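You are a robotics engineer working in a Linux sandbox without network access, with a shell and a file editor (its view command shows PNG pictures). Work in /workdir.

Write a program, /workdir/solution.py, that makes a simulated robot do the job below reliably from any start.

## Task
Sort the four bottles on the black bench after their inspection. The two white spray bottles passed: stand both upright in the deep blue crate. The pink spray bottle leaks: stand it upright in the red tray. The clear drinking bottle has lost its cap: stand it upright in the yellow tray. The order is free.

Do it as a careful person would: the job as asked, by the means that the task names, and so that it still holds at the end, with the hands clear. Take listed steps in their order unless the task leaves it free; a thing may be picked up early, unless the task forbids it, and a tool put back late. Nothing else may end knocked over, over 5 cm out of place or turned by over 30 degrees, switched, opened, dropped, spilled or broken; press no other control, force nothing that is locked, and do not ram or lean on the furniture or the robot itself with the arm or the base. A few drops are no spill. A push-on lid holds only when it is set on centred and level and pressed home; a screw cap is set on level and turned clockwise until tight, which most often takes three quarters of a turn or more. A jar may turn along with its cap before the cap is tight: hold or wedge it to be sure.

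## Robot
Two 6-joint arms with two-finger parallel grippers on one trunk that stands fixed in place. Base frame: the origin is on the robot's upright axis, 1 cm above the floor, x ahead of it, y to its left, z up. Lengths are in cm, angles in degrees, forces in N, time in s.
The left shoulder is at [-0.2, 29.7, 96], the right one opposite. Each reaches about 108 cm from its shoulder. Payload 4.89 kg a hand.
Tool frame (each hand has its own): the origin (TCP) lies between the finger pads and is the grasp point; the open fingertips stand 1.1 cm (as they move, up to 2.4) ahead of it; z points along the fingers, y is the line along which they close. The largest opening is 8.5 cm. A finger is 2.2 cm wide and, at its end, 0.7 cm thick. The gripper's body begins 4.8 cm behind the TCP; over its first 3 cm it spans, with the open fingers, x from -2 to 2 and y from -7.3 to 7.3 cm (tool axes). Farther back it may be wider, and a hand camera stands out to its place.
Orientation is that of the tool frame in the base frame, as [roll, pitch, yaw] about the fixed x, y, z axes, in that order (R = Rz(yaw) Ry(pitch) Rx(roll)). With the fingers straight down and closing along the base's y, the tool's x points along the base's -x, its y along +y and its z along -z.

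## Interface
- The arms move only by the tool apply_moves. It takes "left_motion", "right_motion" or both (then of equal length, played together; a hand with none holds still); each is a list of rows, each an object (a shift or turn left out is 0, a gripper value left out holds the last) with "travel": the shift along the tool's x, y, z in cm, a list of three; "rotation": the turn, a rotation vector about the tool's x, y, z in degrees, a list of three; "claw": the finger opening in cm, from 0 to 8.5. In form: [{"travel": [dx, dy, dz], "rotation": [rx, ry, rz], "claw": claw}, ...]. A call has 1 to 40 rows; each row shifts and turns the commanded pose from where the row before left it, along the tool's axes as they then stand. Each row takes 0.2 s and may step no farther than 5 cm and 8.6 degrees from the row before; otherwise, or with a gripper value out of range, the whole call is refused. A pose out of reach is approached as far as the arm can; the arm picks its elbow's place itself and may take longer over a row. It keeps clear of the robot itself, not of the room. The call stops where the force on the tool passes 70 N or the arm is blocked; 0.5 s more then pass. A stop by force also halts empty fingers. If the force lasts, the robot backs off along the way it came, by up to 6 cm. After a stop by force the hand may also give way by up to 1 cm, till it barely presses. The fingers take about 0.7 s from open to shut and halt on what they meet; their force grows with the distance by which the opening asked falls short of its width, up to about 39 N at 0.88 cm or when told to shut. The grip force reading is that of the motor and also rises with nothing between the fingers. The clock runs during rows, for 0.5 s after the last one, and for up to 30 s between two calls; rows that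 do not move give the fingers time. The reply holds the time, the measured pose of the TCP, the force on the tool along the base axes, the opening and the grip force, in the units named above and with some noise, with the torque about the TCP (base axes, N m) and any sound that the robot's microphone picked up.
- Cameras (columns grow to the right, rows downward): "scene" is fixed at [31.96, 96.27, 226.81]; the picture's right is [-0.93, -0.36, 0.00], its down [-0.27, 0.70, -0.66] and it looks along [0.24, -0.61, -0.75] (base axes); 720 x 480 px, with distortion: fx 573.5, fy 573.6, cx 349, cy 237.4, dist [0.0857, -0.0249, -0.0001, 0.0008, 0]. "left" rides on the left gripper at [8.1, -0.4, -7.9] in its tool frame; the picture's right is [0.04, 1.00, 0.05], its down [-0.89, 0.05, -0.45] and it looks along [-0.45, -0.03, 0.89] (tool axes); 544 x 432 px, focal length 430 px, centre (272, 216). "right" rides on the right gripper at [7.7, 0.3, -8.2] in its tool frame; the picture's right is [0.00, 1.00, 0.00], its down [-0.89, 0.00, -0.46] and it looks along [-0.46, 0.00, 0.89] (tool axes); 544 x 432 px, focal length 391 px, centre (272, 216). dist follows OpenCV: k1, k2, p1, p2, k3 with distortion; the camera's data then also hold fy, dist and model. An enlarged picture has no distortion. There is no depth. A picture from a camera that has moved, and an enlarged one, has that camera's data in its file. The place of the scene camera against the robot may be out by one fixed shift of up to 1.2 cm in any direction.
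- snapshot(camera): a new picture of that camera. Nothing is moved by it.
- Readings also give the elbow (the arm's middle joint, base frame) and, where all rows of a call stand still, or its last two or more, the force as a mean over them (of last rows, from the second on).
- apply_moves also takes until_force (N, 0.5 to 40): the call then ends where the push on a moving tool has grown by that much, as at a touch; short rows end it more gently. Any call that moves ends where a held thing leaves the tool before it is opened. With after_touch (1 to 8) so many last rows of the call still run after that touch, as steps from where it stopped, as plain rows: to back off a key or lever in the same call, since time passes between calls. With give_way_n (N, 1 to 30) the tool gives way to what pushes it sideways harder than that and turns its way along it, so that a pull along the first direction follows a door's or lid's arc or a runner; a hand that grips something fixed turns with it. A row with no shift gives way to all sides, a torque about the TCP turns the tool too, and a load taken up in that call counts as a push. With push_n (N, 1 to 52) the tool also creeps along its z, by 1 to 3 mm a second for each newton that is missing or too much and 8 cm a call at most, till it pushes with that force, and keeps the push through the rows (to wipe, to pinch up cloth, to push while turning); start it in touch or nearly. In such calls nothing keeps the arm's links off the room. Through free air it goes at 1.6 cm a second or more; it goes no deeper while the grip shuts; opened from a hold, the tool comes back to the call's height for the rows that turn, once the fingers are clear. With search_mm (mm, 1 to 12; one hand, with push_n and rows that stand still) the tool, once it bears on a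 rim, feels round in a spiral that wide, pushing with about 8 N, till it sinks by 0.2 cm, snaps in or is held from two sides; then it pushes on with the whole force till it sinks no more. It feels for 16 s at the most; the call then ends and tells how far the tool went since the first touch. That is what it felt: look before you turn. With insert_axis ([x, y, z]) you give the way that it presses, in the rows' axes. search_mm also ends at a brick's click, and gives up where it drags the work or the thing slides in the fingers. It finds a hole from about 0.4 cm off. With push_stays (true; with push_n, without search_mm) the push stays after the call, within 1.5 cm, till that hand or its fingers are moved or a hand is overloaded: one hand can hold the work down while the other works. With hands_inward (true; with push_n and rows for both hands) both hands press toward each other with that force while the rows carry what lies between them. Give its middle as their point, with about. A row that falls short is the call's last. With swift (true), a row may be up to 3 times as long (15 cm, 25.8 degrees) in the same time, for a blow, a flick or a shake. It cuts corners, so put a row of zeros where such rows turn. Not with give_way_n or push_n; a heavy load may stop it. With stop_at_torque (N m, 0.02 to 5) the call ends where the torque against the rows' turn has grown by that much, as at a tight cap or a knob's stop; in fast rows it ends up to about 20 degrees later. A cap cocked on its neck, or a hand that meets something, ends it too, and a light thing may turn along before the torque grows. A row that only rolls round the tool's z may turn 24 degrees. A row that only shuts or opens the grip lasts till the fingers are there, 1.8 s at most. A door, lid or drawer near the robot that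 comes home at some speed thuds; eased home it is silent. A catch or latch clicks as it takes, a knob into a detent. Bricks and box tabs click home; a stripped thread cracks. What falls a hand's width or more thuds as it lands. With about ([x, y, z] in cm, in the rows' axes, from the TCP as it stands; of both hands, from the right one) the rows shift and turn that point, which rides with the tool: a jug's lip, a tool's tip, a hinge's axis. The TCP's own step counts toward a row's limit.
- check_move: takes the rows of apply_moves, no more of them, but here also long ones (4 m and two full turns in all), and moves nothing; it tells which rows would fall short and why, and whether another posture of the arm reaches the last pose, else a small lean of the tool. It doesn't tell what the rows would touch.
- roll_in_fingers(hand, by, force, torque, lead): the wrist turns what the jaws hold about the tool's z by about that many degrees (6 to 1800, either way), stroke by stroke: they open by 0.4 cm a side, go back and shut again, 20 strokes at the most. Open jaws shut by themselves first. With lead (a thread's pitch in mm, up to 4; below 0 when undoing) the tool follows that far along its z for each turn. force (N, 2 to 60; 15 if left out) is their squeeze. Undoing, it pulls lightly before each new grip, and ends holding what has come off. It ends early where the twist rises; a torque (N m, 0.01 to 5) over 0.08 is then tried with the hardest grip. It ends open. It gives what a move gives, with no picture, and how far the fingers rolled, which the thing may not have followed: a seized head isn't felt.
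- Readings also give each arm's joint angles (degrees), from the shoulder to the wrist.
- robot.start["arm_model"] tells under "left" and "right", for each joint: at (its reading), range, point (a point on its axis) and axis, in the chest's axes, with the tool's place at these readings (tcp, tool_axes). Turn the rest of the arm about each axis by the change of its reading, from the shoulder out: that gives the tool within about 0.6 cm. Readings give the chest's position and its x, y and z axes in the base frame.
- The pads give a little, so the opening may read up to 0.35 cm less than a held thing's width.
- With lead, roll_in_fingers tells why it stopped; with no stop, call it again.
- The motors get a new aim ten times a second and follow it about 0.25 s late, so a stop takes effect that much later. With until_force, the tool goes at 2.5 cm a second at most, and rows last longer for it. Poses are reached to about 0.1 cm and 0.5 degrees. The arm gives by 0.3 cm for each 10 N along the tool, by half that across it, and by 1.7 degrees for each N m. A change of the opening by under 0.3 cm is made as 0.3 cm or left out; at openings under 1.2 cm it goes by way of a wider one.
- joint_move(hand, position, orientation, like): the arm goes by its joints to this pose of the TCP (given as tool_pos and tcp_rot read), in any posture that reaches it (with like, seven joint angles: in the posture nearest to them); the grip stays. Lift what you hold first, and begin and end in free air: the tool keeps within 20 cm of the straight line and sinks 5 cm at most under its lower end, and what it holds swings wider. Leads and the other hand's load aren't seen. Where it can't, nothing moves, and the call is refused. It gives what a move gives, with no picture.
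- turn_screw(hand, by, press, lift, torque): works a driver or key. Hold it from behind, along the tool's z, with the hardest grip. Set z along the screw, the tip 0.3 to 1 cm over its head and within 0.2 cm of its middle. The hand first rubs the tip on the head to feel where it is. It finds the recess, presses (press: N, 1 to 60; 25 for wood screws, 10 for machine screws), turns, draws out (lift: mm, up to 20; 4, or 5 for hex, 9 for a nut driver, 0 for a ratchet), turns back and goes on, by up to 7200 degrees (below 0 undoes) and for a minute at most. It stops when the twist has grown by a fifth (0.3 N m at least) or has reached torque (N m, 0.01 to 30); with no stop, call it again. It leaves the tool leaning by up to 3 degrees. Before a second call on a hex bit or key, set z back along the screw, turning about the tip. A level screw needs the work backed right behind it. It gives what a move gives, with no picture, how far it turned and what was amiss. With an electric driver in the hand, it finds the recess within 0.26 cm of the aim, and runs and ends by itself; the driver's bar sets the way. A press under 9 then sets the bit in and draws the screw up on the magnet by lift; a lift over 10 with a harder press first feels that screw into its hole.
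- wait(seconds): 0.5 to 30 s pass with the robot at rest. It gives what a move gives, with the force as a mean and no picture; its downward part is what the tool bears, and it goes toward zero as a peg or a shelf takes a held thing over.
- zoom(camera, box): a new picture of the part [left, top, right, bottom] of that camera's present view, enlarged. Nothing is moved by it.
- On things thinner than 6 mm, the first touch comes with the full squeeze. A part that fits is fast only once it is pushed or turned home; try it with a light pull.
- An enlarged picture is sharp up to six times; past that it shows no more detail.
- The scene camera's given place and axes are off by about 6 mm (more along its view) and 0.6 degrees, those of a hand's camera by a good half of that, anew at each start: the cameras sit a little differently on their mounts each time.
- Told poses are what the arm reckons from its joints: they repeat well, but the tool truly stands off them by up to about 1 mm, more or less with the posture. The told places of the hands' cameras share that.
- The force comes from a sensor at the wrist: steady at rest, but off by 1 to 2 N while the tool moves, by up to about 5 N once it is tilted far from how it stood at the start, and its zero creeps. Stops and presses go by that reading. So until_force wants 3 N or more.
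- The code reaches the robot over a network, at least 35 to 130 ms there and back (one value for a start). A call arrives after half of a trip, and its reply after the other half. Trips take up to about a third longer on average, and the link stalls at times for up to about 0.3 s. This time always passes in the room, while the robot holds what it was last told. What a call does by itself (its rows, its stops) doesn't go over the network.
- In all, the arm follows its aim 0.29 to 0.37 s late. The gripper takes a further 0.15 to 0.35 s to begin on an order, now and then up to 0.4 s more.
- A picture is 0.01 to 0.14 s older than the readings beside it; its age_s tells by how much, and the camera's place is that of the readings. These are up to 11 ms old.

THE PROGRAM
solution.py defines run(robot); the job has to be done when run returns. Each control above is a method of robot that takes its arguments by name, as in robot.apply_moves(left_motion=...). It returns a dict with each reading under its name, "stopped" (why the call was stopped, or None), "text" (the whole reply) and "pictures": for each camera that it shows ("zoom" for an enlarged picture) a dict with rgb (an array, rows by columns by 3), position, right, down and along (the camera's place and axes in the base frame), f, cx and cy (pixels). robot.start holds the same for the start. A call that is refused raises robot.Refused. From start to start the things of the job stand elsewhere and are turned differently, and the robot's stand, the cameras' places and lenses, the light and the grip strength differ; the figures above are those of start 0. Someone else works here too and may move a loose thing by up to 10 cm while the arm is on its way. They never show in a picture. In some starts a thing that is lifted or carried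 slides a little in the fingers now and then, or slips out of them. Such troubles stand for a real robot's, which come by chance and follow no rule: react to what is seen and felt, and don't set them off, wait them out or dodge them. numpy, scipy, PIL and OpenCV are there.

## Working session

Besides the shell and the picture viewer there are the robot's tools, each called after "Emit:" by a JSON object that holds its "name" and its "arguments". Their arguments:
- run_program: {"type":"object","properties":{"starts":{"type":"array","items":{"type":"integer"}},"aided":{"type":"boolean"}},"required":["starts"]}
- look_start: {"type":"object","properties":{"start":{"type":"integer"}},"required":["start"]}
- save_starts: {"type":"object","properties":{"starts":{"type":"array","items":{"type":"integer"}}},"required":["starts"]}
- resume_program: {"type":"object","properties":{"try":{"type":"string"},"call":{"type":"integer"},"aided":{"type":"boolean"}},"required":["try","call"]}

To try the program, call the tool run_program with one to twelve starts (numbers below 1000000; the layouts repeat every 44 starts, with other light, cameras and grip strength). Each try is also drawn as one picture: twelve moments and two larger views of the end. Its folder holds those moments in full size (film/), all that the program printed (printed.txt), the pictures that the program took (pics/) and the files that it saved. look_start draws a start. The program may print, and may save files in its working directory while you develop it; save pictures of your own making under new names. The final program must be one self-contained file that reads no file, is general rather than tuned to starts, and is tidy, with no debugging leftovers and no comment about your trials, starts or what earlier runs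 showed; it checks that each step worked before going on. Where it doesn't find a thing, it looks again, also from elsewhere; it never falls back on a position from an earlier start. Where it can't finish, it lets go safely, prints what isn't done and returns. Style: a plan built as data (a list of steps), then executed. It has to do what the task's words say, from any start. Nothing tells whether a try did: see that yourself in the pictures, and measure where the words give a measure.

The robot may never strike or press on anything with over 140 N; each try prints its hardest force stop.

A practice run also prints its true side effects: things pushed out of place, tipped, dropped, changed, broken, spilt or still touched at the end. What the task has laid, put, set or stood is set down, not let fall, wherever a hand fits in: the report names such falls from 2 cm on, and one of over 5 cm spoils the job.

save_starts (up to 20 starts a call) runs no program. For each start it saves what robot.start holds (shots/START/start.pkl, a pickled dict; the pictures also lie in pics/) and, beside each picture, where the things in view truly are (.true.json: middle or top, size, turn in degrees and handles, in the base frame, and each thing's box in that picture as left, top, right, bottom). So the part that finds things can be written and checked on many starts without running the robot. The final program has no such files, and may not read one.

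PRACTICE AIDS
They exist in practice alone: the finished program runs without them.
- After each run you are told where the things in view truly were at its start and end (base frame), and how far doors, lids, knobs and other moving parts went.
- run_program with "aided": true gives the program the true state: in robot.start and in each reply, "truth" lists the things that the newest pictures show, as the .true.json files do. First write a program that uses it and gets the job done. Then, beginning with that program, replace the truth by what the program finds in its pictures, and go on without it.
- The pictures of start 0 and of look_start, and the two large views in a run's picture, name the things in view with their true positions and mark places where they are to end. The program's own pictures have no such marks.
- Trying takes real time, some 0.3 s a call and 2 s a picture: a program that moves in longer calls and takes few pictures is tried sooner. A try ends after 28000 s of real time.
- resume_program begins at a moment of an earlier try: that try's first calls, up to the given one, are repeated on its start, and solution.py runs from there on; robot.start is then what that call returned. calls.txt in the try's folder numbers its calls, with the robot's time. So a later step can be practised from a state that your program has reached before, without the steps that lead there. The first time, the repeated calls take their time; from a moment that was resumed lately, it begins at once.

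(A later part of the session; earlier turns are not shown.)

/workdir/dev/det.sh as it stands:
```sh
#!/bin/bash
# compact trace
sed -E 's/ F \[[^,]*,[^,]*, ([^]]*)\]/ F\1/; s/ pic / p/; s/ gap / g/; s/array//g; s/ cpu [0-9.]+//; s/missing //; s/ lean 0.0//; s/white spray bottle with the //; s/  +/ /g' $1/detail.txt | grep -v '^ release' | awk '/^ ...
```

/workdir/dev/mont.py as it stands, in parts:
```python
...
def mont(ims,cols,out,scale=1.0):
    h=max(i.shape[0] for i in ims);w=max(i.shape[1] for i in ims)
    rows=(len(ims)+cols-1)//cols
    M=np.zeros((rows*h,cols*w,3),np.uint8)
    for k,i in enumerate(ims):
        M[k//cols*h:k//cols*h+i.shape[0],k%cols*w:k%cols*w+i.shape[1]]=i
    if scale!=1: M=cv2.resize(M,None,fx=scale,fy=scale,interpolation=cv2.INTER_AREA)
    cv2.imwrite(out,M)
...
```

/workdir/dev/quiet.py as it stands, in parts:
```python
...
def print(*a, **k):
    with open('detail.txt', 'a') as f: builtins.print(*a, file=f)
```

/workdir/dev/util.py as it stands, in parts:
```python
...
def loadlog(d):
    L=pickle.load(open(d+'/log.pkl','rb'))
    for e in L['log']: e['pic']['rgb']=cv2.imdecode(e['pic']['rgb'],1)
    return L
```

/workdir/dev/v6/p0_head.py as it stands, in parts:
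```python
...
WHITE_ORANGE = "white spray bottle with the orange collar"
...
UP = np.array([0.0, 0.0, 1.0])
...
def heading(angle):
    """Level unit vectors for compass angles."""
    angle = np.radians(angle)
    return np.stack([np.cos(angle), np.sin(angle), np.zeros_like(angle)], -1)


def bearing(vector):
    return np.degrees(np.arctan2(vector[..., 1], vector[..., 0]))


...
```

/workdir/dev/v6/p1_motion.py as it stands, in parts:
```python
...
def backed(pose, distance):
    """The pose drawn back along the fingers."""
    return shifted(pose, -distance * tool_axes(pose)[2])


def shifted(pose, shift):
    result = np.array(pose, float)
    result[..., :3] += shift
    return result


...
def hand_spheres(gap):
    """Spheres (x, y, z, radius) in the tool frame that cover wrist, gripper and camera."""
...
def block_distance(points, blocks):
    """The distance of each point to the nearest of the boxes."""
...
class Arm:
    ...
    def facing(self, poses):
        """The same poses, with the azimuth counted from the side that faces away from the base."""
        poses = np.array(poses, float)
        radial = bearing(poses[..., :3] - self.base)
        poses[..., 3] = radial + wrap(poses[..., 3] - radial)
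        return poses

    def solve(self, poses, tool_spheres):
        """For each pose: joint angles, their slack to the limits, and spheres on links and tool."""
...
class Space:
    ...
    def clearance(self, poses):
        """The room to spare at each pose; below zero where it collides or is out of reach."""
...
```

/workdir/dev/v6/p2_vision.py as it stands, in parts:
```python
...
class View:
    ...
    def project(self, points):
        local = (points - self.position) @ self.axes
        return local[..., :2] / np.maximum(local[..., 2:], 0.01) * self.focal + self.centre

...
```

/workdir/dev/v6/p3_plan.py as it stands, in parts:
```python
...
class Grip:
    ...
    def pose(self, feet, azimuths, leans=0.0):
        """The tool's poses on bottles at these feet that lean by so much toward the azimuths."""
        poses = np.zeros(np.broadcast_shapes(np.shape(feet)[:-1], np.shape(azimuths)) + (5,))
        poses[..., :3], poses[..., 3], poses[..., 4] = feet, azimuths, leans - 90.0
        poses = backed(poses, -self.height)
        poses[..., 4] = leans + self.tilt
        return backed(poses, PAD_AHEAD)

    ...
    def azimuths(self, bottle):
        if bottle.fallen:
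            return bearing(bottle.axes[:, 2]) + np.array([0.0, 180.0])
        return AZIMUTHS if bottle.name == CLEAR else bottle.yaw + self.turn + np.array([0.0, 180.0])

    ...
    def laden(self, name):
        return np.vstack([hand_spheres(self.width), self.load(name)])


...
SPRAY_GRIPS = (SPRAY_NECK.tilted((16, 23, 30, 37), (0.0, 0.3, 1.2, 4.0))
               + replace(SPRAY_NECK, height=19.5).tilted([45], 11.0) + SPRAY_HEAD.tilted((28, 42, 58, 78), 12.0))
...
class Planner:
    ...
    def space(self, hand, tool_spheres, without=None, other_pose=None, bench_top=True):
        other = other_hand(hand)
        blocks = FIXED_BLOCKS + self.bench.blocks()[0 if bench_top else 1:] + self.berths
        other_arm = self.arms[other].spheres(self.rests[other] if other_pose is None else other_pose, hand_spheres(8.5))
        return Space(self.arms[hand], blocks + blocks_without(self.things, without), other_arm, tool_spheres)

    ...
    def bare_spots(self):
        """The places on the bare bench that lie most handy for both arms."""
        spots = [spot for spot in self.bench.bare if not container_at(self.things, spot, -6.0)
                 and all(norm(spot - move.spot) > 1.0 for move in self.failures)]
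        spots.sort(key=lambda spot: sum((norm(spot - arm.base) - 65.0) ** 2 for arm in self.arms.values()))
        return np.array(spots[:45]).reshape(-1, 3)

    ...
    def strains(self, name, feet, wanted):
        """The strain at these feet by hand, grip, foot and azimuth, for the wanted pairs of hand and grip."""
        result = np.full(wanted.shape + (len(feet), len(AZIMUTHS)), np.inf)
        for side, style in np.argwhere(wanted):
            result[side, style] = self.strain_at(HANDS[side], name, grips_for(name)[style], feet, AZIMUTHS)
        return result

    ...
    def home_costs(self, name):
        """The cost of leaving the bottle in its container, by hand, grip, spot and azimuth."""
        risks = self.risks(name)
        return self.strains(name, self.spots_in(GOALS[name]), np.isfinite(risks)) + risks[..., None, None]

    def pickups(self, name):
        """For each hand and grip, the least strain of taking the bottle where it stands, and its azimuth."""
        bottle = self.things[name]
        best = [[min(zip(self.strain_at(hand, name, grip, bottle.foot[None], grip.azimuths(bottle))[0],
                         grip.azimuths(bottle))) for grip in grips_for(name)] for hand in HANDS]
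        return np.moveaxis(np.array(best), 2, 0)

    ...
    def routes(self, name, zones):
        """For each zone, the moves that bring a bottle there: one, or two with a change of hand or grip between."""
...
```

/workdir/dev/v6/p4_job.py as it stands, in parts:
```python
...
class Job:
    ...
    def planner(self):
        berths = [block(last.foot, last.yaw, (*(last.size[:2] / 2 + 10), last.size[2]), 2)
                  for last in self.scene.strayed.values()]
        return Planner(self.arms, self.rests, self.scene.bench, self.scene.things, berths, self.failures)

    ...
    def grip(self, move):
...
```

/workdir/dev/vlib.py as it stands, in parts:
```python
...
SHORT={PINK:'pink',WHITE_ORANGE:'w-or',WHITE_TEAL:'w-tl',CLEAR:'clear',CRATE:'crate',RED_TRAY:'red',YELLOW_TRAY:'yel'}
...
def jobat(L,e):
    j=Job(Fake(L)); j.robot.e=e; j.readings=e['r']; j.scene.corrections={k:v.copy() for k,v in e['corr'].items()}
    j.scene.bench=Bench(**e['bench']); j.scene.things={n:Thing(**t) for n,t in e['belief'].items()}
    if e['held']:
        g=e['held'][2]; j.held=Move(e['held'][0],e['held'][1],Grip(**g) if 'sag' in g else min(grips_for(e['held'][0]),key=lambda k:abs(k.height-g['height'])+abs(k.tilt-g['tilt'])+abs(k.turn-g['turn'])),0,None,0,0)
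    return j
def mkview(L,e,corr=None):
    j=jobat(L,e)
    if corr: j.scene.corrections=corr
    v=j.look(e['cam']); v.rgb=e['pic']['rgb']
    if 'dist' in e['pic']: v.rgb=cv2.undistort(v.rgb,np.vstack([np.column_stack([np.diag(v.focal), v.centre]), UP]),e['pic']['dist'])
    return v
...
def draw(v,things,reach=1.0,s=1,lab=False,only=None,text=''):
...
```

```bash
cd /workdir; dev/det.sh runs/034_start40 | cut -c1-175; dev/det.sh runs/034_start84 | grep -v '^plan' | cut -c1-200; grep -n "CLUTTER_HEIGHT" dev/p*.py; cat > /tmp/d.py <<'E'
exec(open('/workdir/dev/vlib.py').read())
L=loadlog('runs/034_start40'); G=L['log']
j=jobat(L,G[-1]); P=j.planner(); S=j.scene
print({SHORT[n]:(t.foot.round(1).tolist(),round(t.yaw)) for n,t in S.things.items()})
print([tuple(np.round(c[:2]).astype(int).tolist()) for c in S.bench.clutter]); print(len(S.bench.bare), P.bare_spots()[:,:2].astype(int).tolist())
print(P.pickups(WHITE_ORANGE)[0])
bare=P.bare_spots(); st=P.strains(WHITE_ORANGE,bare,np.ones((2,9),bool))
print(st.min((1,3)))
print(P.home_costs(WHITE_ORANGE).min((2,3)))
print([[(m.hand,m.grip.height,m.grip.tilt,m.spot,m.cost) for m in r] for r in P.routes(WHITE_ORANGE,[])])
E
python3 /tmp/d.py
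```

```text
plan () 0.0 ['pink', 'w-or', 'w-tl', 'clear', 'crate', 'red', 'yel'] []
survey () 69.3 [] []
plan () 69.3 [] []
pink left h25.0 turn0 tilt42 az -61>-60 [50. 0. 97.] cost 5.9|approach 111 p25|grip g2.41 F-1.1 h 0.1 |lift g2.41 F-9.1 h 6.1 |carry g2.41 F-9.4 h 6.1 |set_down g2.41 F-7.9 h 
pink right h19.1 turn90 tilt16 az 30>0 [68. -4. 97.] cost 2.8|approach 149 p33|grip g3.13 F-1.9 h -0.1 |lift g3.13 F-10.1 h 7.4 |carry g3.13 F-8.6 h 13.0 
plan () 162.2 ['w-tl'] []|carry g3.13 F-8.6 h 7.5 |set_down g3.13 F-6.0 h -0.1 | straighten 171.4 p37 g3.13 F-6.0 h -0.1 t16|confirm 181 p39
plan () 181.3 ['w-tl'] []
search ('teal collar',) 206.2 [] [('w-tl', ([ 51.1, -35.1, 97.1]), 0, -114)]
plan () 206.2 [] []
pink right h19.1 turn90 tilt23 az 16>0 [68. -4. 97.] cost 3.2|approach 231 p46|grip g3.13 F-1.6 h -0.1 |lift g3.13 F-10.0 h 7.4 |carry g3.04 F-8.8 h 13.0 |set_down g3.04 F-5.1
w-tl left h19.1 turn90 tilt30 az -54>-30 [94. 28. 97.] cost 4.5|approach 273 p54|grip g3.07 F-1.2 h 0.1 |lift g3.07 F-9.3 h 7.6 |carry g3.07 F-8.8 h 24.3 |set_down g3.04 F-7.3
clear left h19.8 turn0 tilt36 az -15>-45 [50. 0. 97.] cost 10.0|approach 323 p62|grip g2.81 F-1.1 h 0.3 |lift g2.73 F-7.1 h 4.7 |carry g6.99 F-0.9 h 4.5 
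plan () 340.8 ['clear'] []
search ('clear drinking bottle',) 359.1 [] [('clear', ([50.7, 1.6, 97. ]), 0, 3)]
plan () 359.1 [] []
clear right h19.8 turn0 tilt55 az 45>15 [ 81. -29. 97.] cost 14.8|approach 370 p69|grip g2.99 F-1.2 h 0.2 |lift g2.75 F-6.6 h 4.7 |carry g7.08 F-1.5 h 4.7 
plan () 382.5 ['clear'] []
search ('clear drinking bottle',) 405.0 [] [('clear', ([51.2, -2.9, 97.1]), 0, 99)]
plan () 405.0 [] []
clear right h19.8 turn0 tilt45 az 45>15 [ 81. -29. 97.] cost 14.8|approach 416 p76|grip g2.84 F-1.9 h 0.3 |lift g2.73 F-7.6 h 4.8 |carry g6.99 F-1.9 h 4.8 
plan () 429.1 ['clear'] []
search ('clear drinking bottle',) 454.8 [] [('clear', ([ 53.8, -13.6, 97.1]), 0, 44)]
plan () 454.8 [] []
clear right h19.8 turn0 tilt36 az 30>0 [ 84. -30. 97.] cost 15.3|approach 467 p83|grip g2.73 F-1.6 h 0.3 |lift g2.73 F-7.4 h 4.7 |carry g2.64 F-5.8 h 10.0 |set_down g2.64 F-4.
plan () 495.6 [] []
plan () 520.1 [] []

survey () 67.6 [] []
pink left h25.0 turn0 tilt42 az -60>-60 [50. 0. 97.] cost 5.9|approach 109 p25|grip g2.39 F-1.5 h -0.0 |lift g2.39 F-9.7 h 5.9 |carry g2.39 F-9.5 h 6.0 |set_down g2.39 F-9.1 h 0.3 | straighten 125.7 p
pink right h19.1 turn90 tilt16 az 30>0 [67. -4. 98.] cost 2.8|approach 148 p33|grip g3.07 F-0.8 h -0.2 |lift g3.07 F-9.0 h 7.2 |carry g3.07 F-8.7 h 13.0 |set_down g3.07 F-4.8 h 0.3 | straighten 166.9 
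w-tl left h19.1 turn90 tilt30 az -54>-30 [93. 28. 98.] cost 4.5|approach 190 p41|grip g3.19 F-2.4 h 0.0 |lift g3.19 F-10.7 h 7.5 |carry g3.04 F-9.6 h 24.3 |set_down g3.04 F-7.2 h 0.4 | straighten 221.
clear left h19.8 turn0 tilt36 az -15>-45 [50. 0. 97.] cost 10.0|approach 239 p49|grip g2.73 F-1.5 h 0.1 |lift g2.73 F-6.9 h 4.5 |carry g2.67 F-6.7 h 4.5 |set_down g2.67 F-5.2 h 0.2 |confirm 270 p52
clear right h19.8 turn0 tilt55 az 45>15 [ 80. -29. 98.] cost 14.8|approach 282 p55|grip g2.88 F2.8 h 0.1 |lift g2.73 F-5.4 h 4.5 |carry g7.04 F0.0 h 7.7 
search ('clear drinking bottle',) 319.7 [] [('clear', ([ 60. , -24.1, 100.4]), 89, -80)]
clear right h9.0 turn0 tilt30 az -79>-19 [ 60. -24. 97.] cost 5.4|approach 329 p62|grip g5.95 F-0.6 h -5.8 |swing g5.95 F-6.0 h 0.9 |set_down g5.95 F-4.7 h 0.2 |confirm 359 p64
clear right h19.8 turn0 tilt45 az 15>15 [ 80. -29. 98.] cost 14.8|approach 368 p67|grip g2.85 F-0.3 h 0.0 |lift g2.67 F-5.9 h 4.5 |carry g2.67 F-5.7 h 10.0 |set_down g2.67 F-2.5 h 0.7 |confirm 394 p70
w-or right h19.1 turn90 tilt30 az -61>-30 [ 60. -35. 97.] cost 5.8|approach 402 p73|grip g3.13 F-0.9 h -0.1 |lift g3.13 F-9.3 h 7.4 |carry g4.68 F-0.8 h 7.9 
search ('orange collar',) 436.5 [] [('w-or', ([ 68.5, -42.3, 97.3]), 0, 62)]
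w-or right h19.1 turn90 tilt37 az -56>-30 [ 60. -30. 97.] cost 3.4|approach 446 p80|grip g3.19 F-0.3 h -0.0 |lift g3.19 F-9.8 h 7.4 |carry g4.68 F-0.6 h 7.5 
search ('orange collar',) 479.6 [] [('w-or', ([ 65.9, -38.1, 100.3]), 91, -64)]
w-or right h19.1 turn90 tilt30 az -64>-34 [ 59. -38. 97.] cost 6.0|approach 489 p87|grip g3.07 F-0.3 h -16.5 |swing g4.71 F-0.3 h -6.5 
search ('orange collar',) 517.7 [] [('w-or', ([ 65.2, -38.9, 100.2]), 91, -56)]
w-or right h19.1 turn90 tilt20 az -55>-25 [ 65. -39. 97.] cost 5.9|approach 527 p94|grip g3.07 F0.0 h -16.5 |swing g4.71 F-0.4 h -8.6 
search ('orange collar',) 553.6 [] [('w-or', ([ 64.6, -41.3, 100.2]), 91, -50)]
w-or right h19.1 turn90 tilt10 az -49>-19 [ 65. -41. 97.] cost 6.0|approach 563 p101|grip g3.04 F0.2 h -16.6 |swing g3.04 F-8.7 h 0.8 | align 588.8 p103 g3.04 F-8.4 h 0.9 t26|set_down g3.04 F-4.8 h -0
w-or right h19.1 turn90 tilt16 az -17>-15 [ 60. -25. 97.] cost 1.4|approach 611 p112|grip g3.04 F-0.9 h -0.1 |lift g3.04 F-9.4 h 7.4 |carry g3.04 F-9.0 h 7.5 |set_down g3.04 F-5.7 h -0.1 | straighten 
w-or left h19.1 turn90 tilt30 az -15>-30 [81. 28. 98.] cost 4.4|approach 649 p120|grip g3.07 F-1.2 h -0.1 |lift g3.07 F-9.8 h 7.3 |carry g3.04 F-10.4 h 24.1 |set_down g3.04 F-7.4 h 0.5 | straighten 68
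dev/p2_vision.py:363:CLUTTER_HEIGHT = 18.0
dev/p2_vision.py:528:            self.bench.clutter.append(block(middle, 0, (3.8, 3.8, CLUTTER_HEIGHT), 3.8))
{'crate': ([81.0, 28.3, 97.0], 178), 'red': ([67.6, -3.8, 97.0], 90), 'yel': ([82.5, -29.6, 97.0], 168), 'pink': ([67.2, -3.9, 97.4], -94), 'w-or': ([66.9, -54.8, 97.0], -151), 'w-tl': ([93.4, 28.1, 97.5], 56), 'clear': ([84.3, -30.0, 97.6], -34)}
[(55, -60), (50, -88), (51, -79), (54, -52), (56, -69), (53, -93), (50, -74), (58, -56)]
97 [[50, 0], [50, -5], [50, 5], [50, -10], [50, 10], [50, -15], [50, 15], [55, -20], [50, -20], [50, 20], [55, -25], [60, -25], [50, -25], [50, 25], [65, -25], [55, -30], [60, -30], [50, -30], [50, 30], [55, -35], [60, -35], [50, -35], [50, 35], [55, -40], [85, 0], [85, -5], [60, -40], [50, -40], [85, -10], [65, -40], [65, -45], [90, 0], [90, -5], [90, 5], [90, -10], [70, -45], [90, -15], [75, -45], [70, -50], [95, 0], [95, -5], [95, 5], [95, -10], [95, -15], [80, -45]]
[[inf inf inf inf inf inf inf inf inf]
 [inf inf inf inf inf inf inf inf inf]]
[[0.12 0.12 0.11 0.12 0.13 0.1  0.14 0.14 0.09 0.15 0.16 0.14 0.15 0.18 0.18 0.16 0.16 0.18 0.18 0.17 0.17 0.17 0.17 0.17 0.15 0.14 0.17 0.17 0.17 0.73  inf 0.08 0.15 0.24 0.4   inf  inf  inf  inf
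  0.15 0.43 0.49  inf  inf  inf]
 [0.12 0.12 0.12 0.11 0.13 0.12 0.15 0.16 0.1  0.15 0.04 0.05 0.   0.14 0.17 0.01 0.05 0.02 0.18 0.03 0.08 0.04 0.18 0.14 0.17 0.15 0.11 0.13 0.15 0.17 0.16 0.16 0.08 2.73 0.04 0.08 0.16 0.11 0.15
  0.49 0.15  inf 0.06 0.13 0.15]]
[[  inf  6.1   4.34  6.67 13.63 14.7  14.6  14.59   inf]
 [  inf   inf   inf   inf   inf 16.39   inf   inf   inf]]
[]
```

```bash
cd /workdir; cat > dev/t_pick.py <<'E'
exec(open('/workdir/dev/vlib.py').read())
L=loadlog('runs/034_start40'); G=L['log']
j=jobat(L,G[-1]); P=j.planner(); S=j.scene; name=WHITE_ORANGE; b=S.things[name]; hand='right'; arm=j.arms[hand]
for g in SPRAY_GRIPS:
  for az in g.azimuths(b):
    p=arm.facing(g.pose(b.foot,az))
    if abs(p[3]-bearing(p[:3]-arm.base))>130: continue
    out=[]
    for nm,sp,q in (('laden',P.space(hand,g.laden(name),name,bench_top=False),p),('up',P.space(hand,g.laden(name),name,bench_top=False),shifted(p,7*UP)),('back',P.space(hand,hand_spheres(g.opening),name),backed(p,10)),('half',P.space(hand,hand_spheres(g.opening),name),backed(p,5)),('at',P.space(hand,hand_spheres(g.opening),name),p)):
        _,sl,a,t=arm.solve(q[None],sp.tool_spheres); s=np.vstack([a[0],t[0]]); d=block_distance(s[:,:3],sp.blocks)-s[:,3]
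        out.append('%s %.1f(#%d%s)'%(nm,sp.clearance(q),np.argmin(d)-23,' slack' if sl[0]<0 else ''))
    print(g.height,g.tilt,round(p[3]),*out)
ims=[]
for i in (11,12,13,14):
    v=mkview(L,G[i],S.corrections); im=draw(v,{})
    for c in S.bench.clutter:
        for z in (0,14):
            q=v.project(np.array(c[:3])+3.8*heading(np.arange(0,360,20.))+z*UP); cv2.polylines(im,[q.astype(np.int32)],True,(0,255,255) if z else (0,0,255),1)
    ims.append(im)
mont(ims,2,'/tmp/v.png',0.9)
E
python3 dev/t_pick.py
```

```text
19.1 16.0 -61 laden -3.6(#-6) up -0.2(#19) back -1.0(#-22 slack) half -1.0(#-6 slack) at -3.6(#-6)
19.1 23.0 -61 laden -0.8(#-6) up -0.2(#19) back -1.0(#-22 slack) half 2.3(#-22) at -0.8(#-6)
19.1 30.0 -61 laden -0.2(#19) up -0.2(#19) back 3.0(#-22) half 4.1(#-22) at 2.2(#-22)
19.1 37.0 -61 laden -0.2(#19) up -0.2(#19) back 5.2(#-22) half 4.7(#-22) at 2.9(#-22)
19.5 45.0 -61 laden -0.2(#19) up -0.2(#19) back 7.6(#-22) half 5.4(#-22) at 3.5(#-22)
25.0 28.0 29 laden -0.2(#19) up -0.2(#19) back 3.6(#-22) half 4.0(#-22) at 1.9(#6)
25.0 42.0 29 laden -0.2(#19) up -0.2(#19) back 8.5(#-22) half 8.2(#-22) at 4.7(#-22)
25.0 58.0 29 laden -0.2(#19) up -0.2(#19) back 9.9(#-22) half 9.9(#-22) at 8.0(#-22)
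25.0 78.0 29 laden -0.2(#19) up -0.2(#19) back 9.9(#-22) half 9.9(#-22) at 8.6(#-22)
```

View /tmp/v.png

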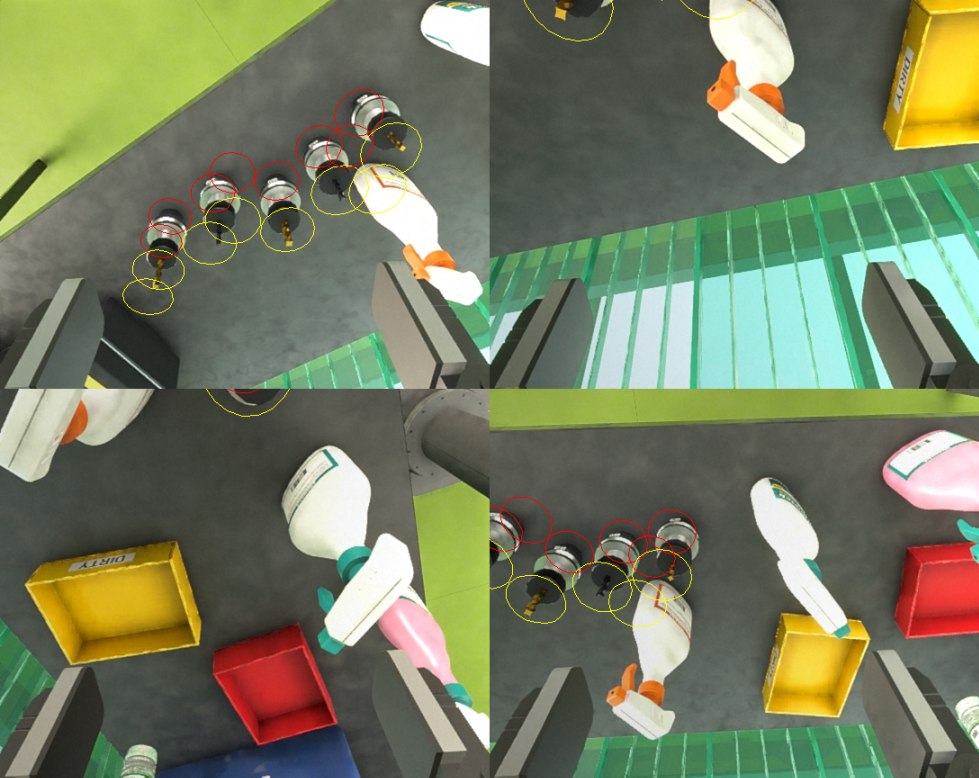

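```bash
cd /workdir; ls dev; wc -l dev/p*.py; cat dev/build.sh; cat dev/ed.py; cat dev/t_pick.py; cat dev/t_plan.py
```

```text
aided1.py
alarms.py
build.sh
c_shape.py
c_stats.py
deep.py
det.sh
ed.py
exp2.py
gaps.py
hook.py
kin.py
lean.py
leans.sh
m0.png
m12.png
m6.png
mont.py
moved.py
neck.py
old_plan.py
p0_head.py
p1_motion.py
p2_vision.py
p3_plan.py
p4_job.py
press.py
probe.py
quiet.py
so.py
stats.sh
summ.py
t_crate.py
t_dark.py
t_edge.py
t_ik.py
t_lean.py
t_meas.py
t_moved.py
t_pick.py
t_place.py
t_plan.py
t_right.py
t_shift.py
topple.py
truth.py
util.py
v.png
v1
v1.png
v2
v2.png
v3
v4
v5
v6
vlib.py
x1.py
x2.py
x3.py
x4.py
x5.py
x6.py
  116 dev/p0_head.py
  300 dev/p1_motion.py
  548 dev/p2_vision.py
  429 dev/p3_plan.py
  485 dev/p4_job.py
   15 dev/press.py
   22 dev/probe.py
 1915 total
#!/bin/bash
cd /workdir; cat dev/{p0_head,p1_motion,p2_vision,p3_plan,p4_job}.py > solution.py
for f in "$@"; do cat dev/$f.py >> solution.py; done
python3 -c "import solution"; wc -l solution.py
def edit(f, *pairs):
    s = open('/workdir/dev/' + f).read()
    for a, b in zip(pairs[::2], pairs[1::2]):
        if isinstance(a, tuple):
            assert s.count(a[0]) == 1, (s.count(a[0]), a[0])
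            i = s.index(a[0]); k = s.index(a[1], i) if a[1] else len(s)
            s = s[:i] + b + s[k:]
        else:
            assert s.count(a) == 1, (s.count(a), a)
            s = s.replace(a, b)
    open('/workdir/dev/' + f, 'w').write(s)
exec(open('/workdir/dev/vlib.py').read())
L=loadlog('runs/034_start40'); G=L['log']
j=jobat(L,G[-1]); P=j.planner(); S=j.scene; name=WHITE_ORANGE; b=S.things[name]; hand='right'; arm=j.arms[hand]
for g in SPRAY_GRIPS:
  for az in g.azimuths(b):
    p=arm.facing(g.pose(b.foot,az))
    if abs(p[3]-bearing(p[:3]-arm.base))>130: continue
    out=[]
    for nm,sp,q in (('laden',P.space(hand,g.laden(name),name,bench_top=False),p),('up',P.space(hand,g.laden(name),name,bench_top=False),shifted(p,7*UP)),('back',P.space(hand,hand_spheres(g.opening),name),backed(p,10)),('half',P.space(hand,hand_spheres(g.opening),name),backed(p,5)),('at',P.space(hand,hand_spheres(g.opening),name),p)):
        _,sl,a,t=arm.solve(q[None],sp.tool_spheres); s=np.vstack([a[0],t[0]]); d=block_distance(s[:,:3],sp.blocks)-s[:,3]
        out.append('%s %.1f(#%d%s)'%(nm,sp.clearance(q),np.argmin(d)-23,' slack' if sl[0]<0 else ''))
    print(g.height,g.tilt,round(p[3]),*out)
ims=[]
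for i in (11,12,13,14):
    v=mkview(L,G[i],S.corrections); im=draw(v,{})
    for c in S.bench.clutter:
        for z in (0,14):
            q=v.project(np.array(c[:3])+3.8*heading(np.arange(0,360,20.))+z*UP); cv2.polylines(im,[q.astype(np.int32)],True,(0,255,255) if z else (0,0,255),1)
    ims.append(im)
mont(ims,2,'/tmp/v.png',0.9)
exec(open('/workdir/dev/vlib.py').read())
tot=[]
def show(j,names):
    t0=time.process_time(); P=j.planner(); M=P.sorting(names); out=[]; r=0
    for k,m in enumerate(M):
        c=container_at(P.things,m.spot); g=m.grip
        po=1 if m.bottle==CLEAR or g.height>22 else np.interp(g.tilt,(16,23,30,38,46),(.02,.03,.08,.3,.65))
        pf={CRATE:.7,None:.4}.get(c,.55)-.2*(po==1); r+=6.5*po*pf
        out.append('%s/%s/%s%d%s:%.1f'%(SHORT[m.bottle],m.hand[0],'H' if g.height>22 else '',g.tilt,'' if c else '>',m.cost))
    tot.append((r,len(M),time.process_time()-t0)); print('%.0fs'%(time.process_time()-t0),len(bottles_of(M)),'%.1f%%'%r,' '.join(out),flush=True)
for d in sys.argv[1:]:
    L=pickle.load(open(d+'/log.pkl','rb')); e=[e for e in L['log'] if len(e['belief'])==7][0]
    print(d[14:],end=' '); show(jobat(L,e),list(GOALS))
    if d.endswith('011_start25'): show(jobat(L,L['log'][-1]),[WHITE_TEAL])
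print(np.mean(tot,0))
```

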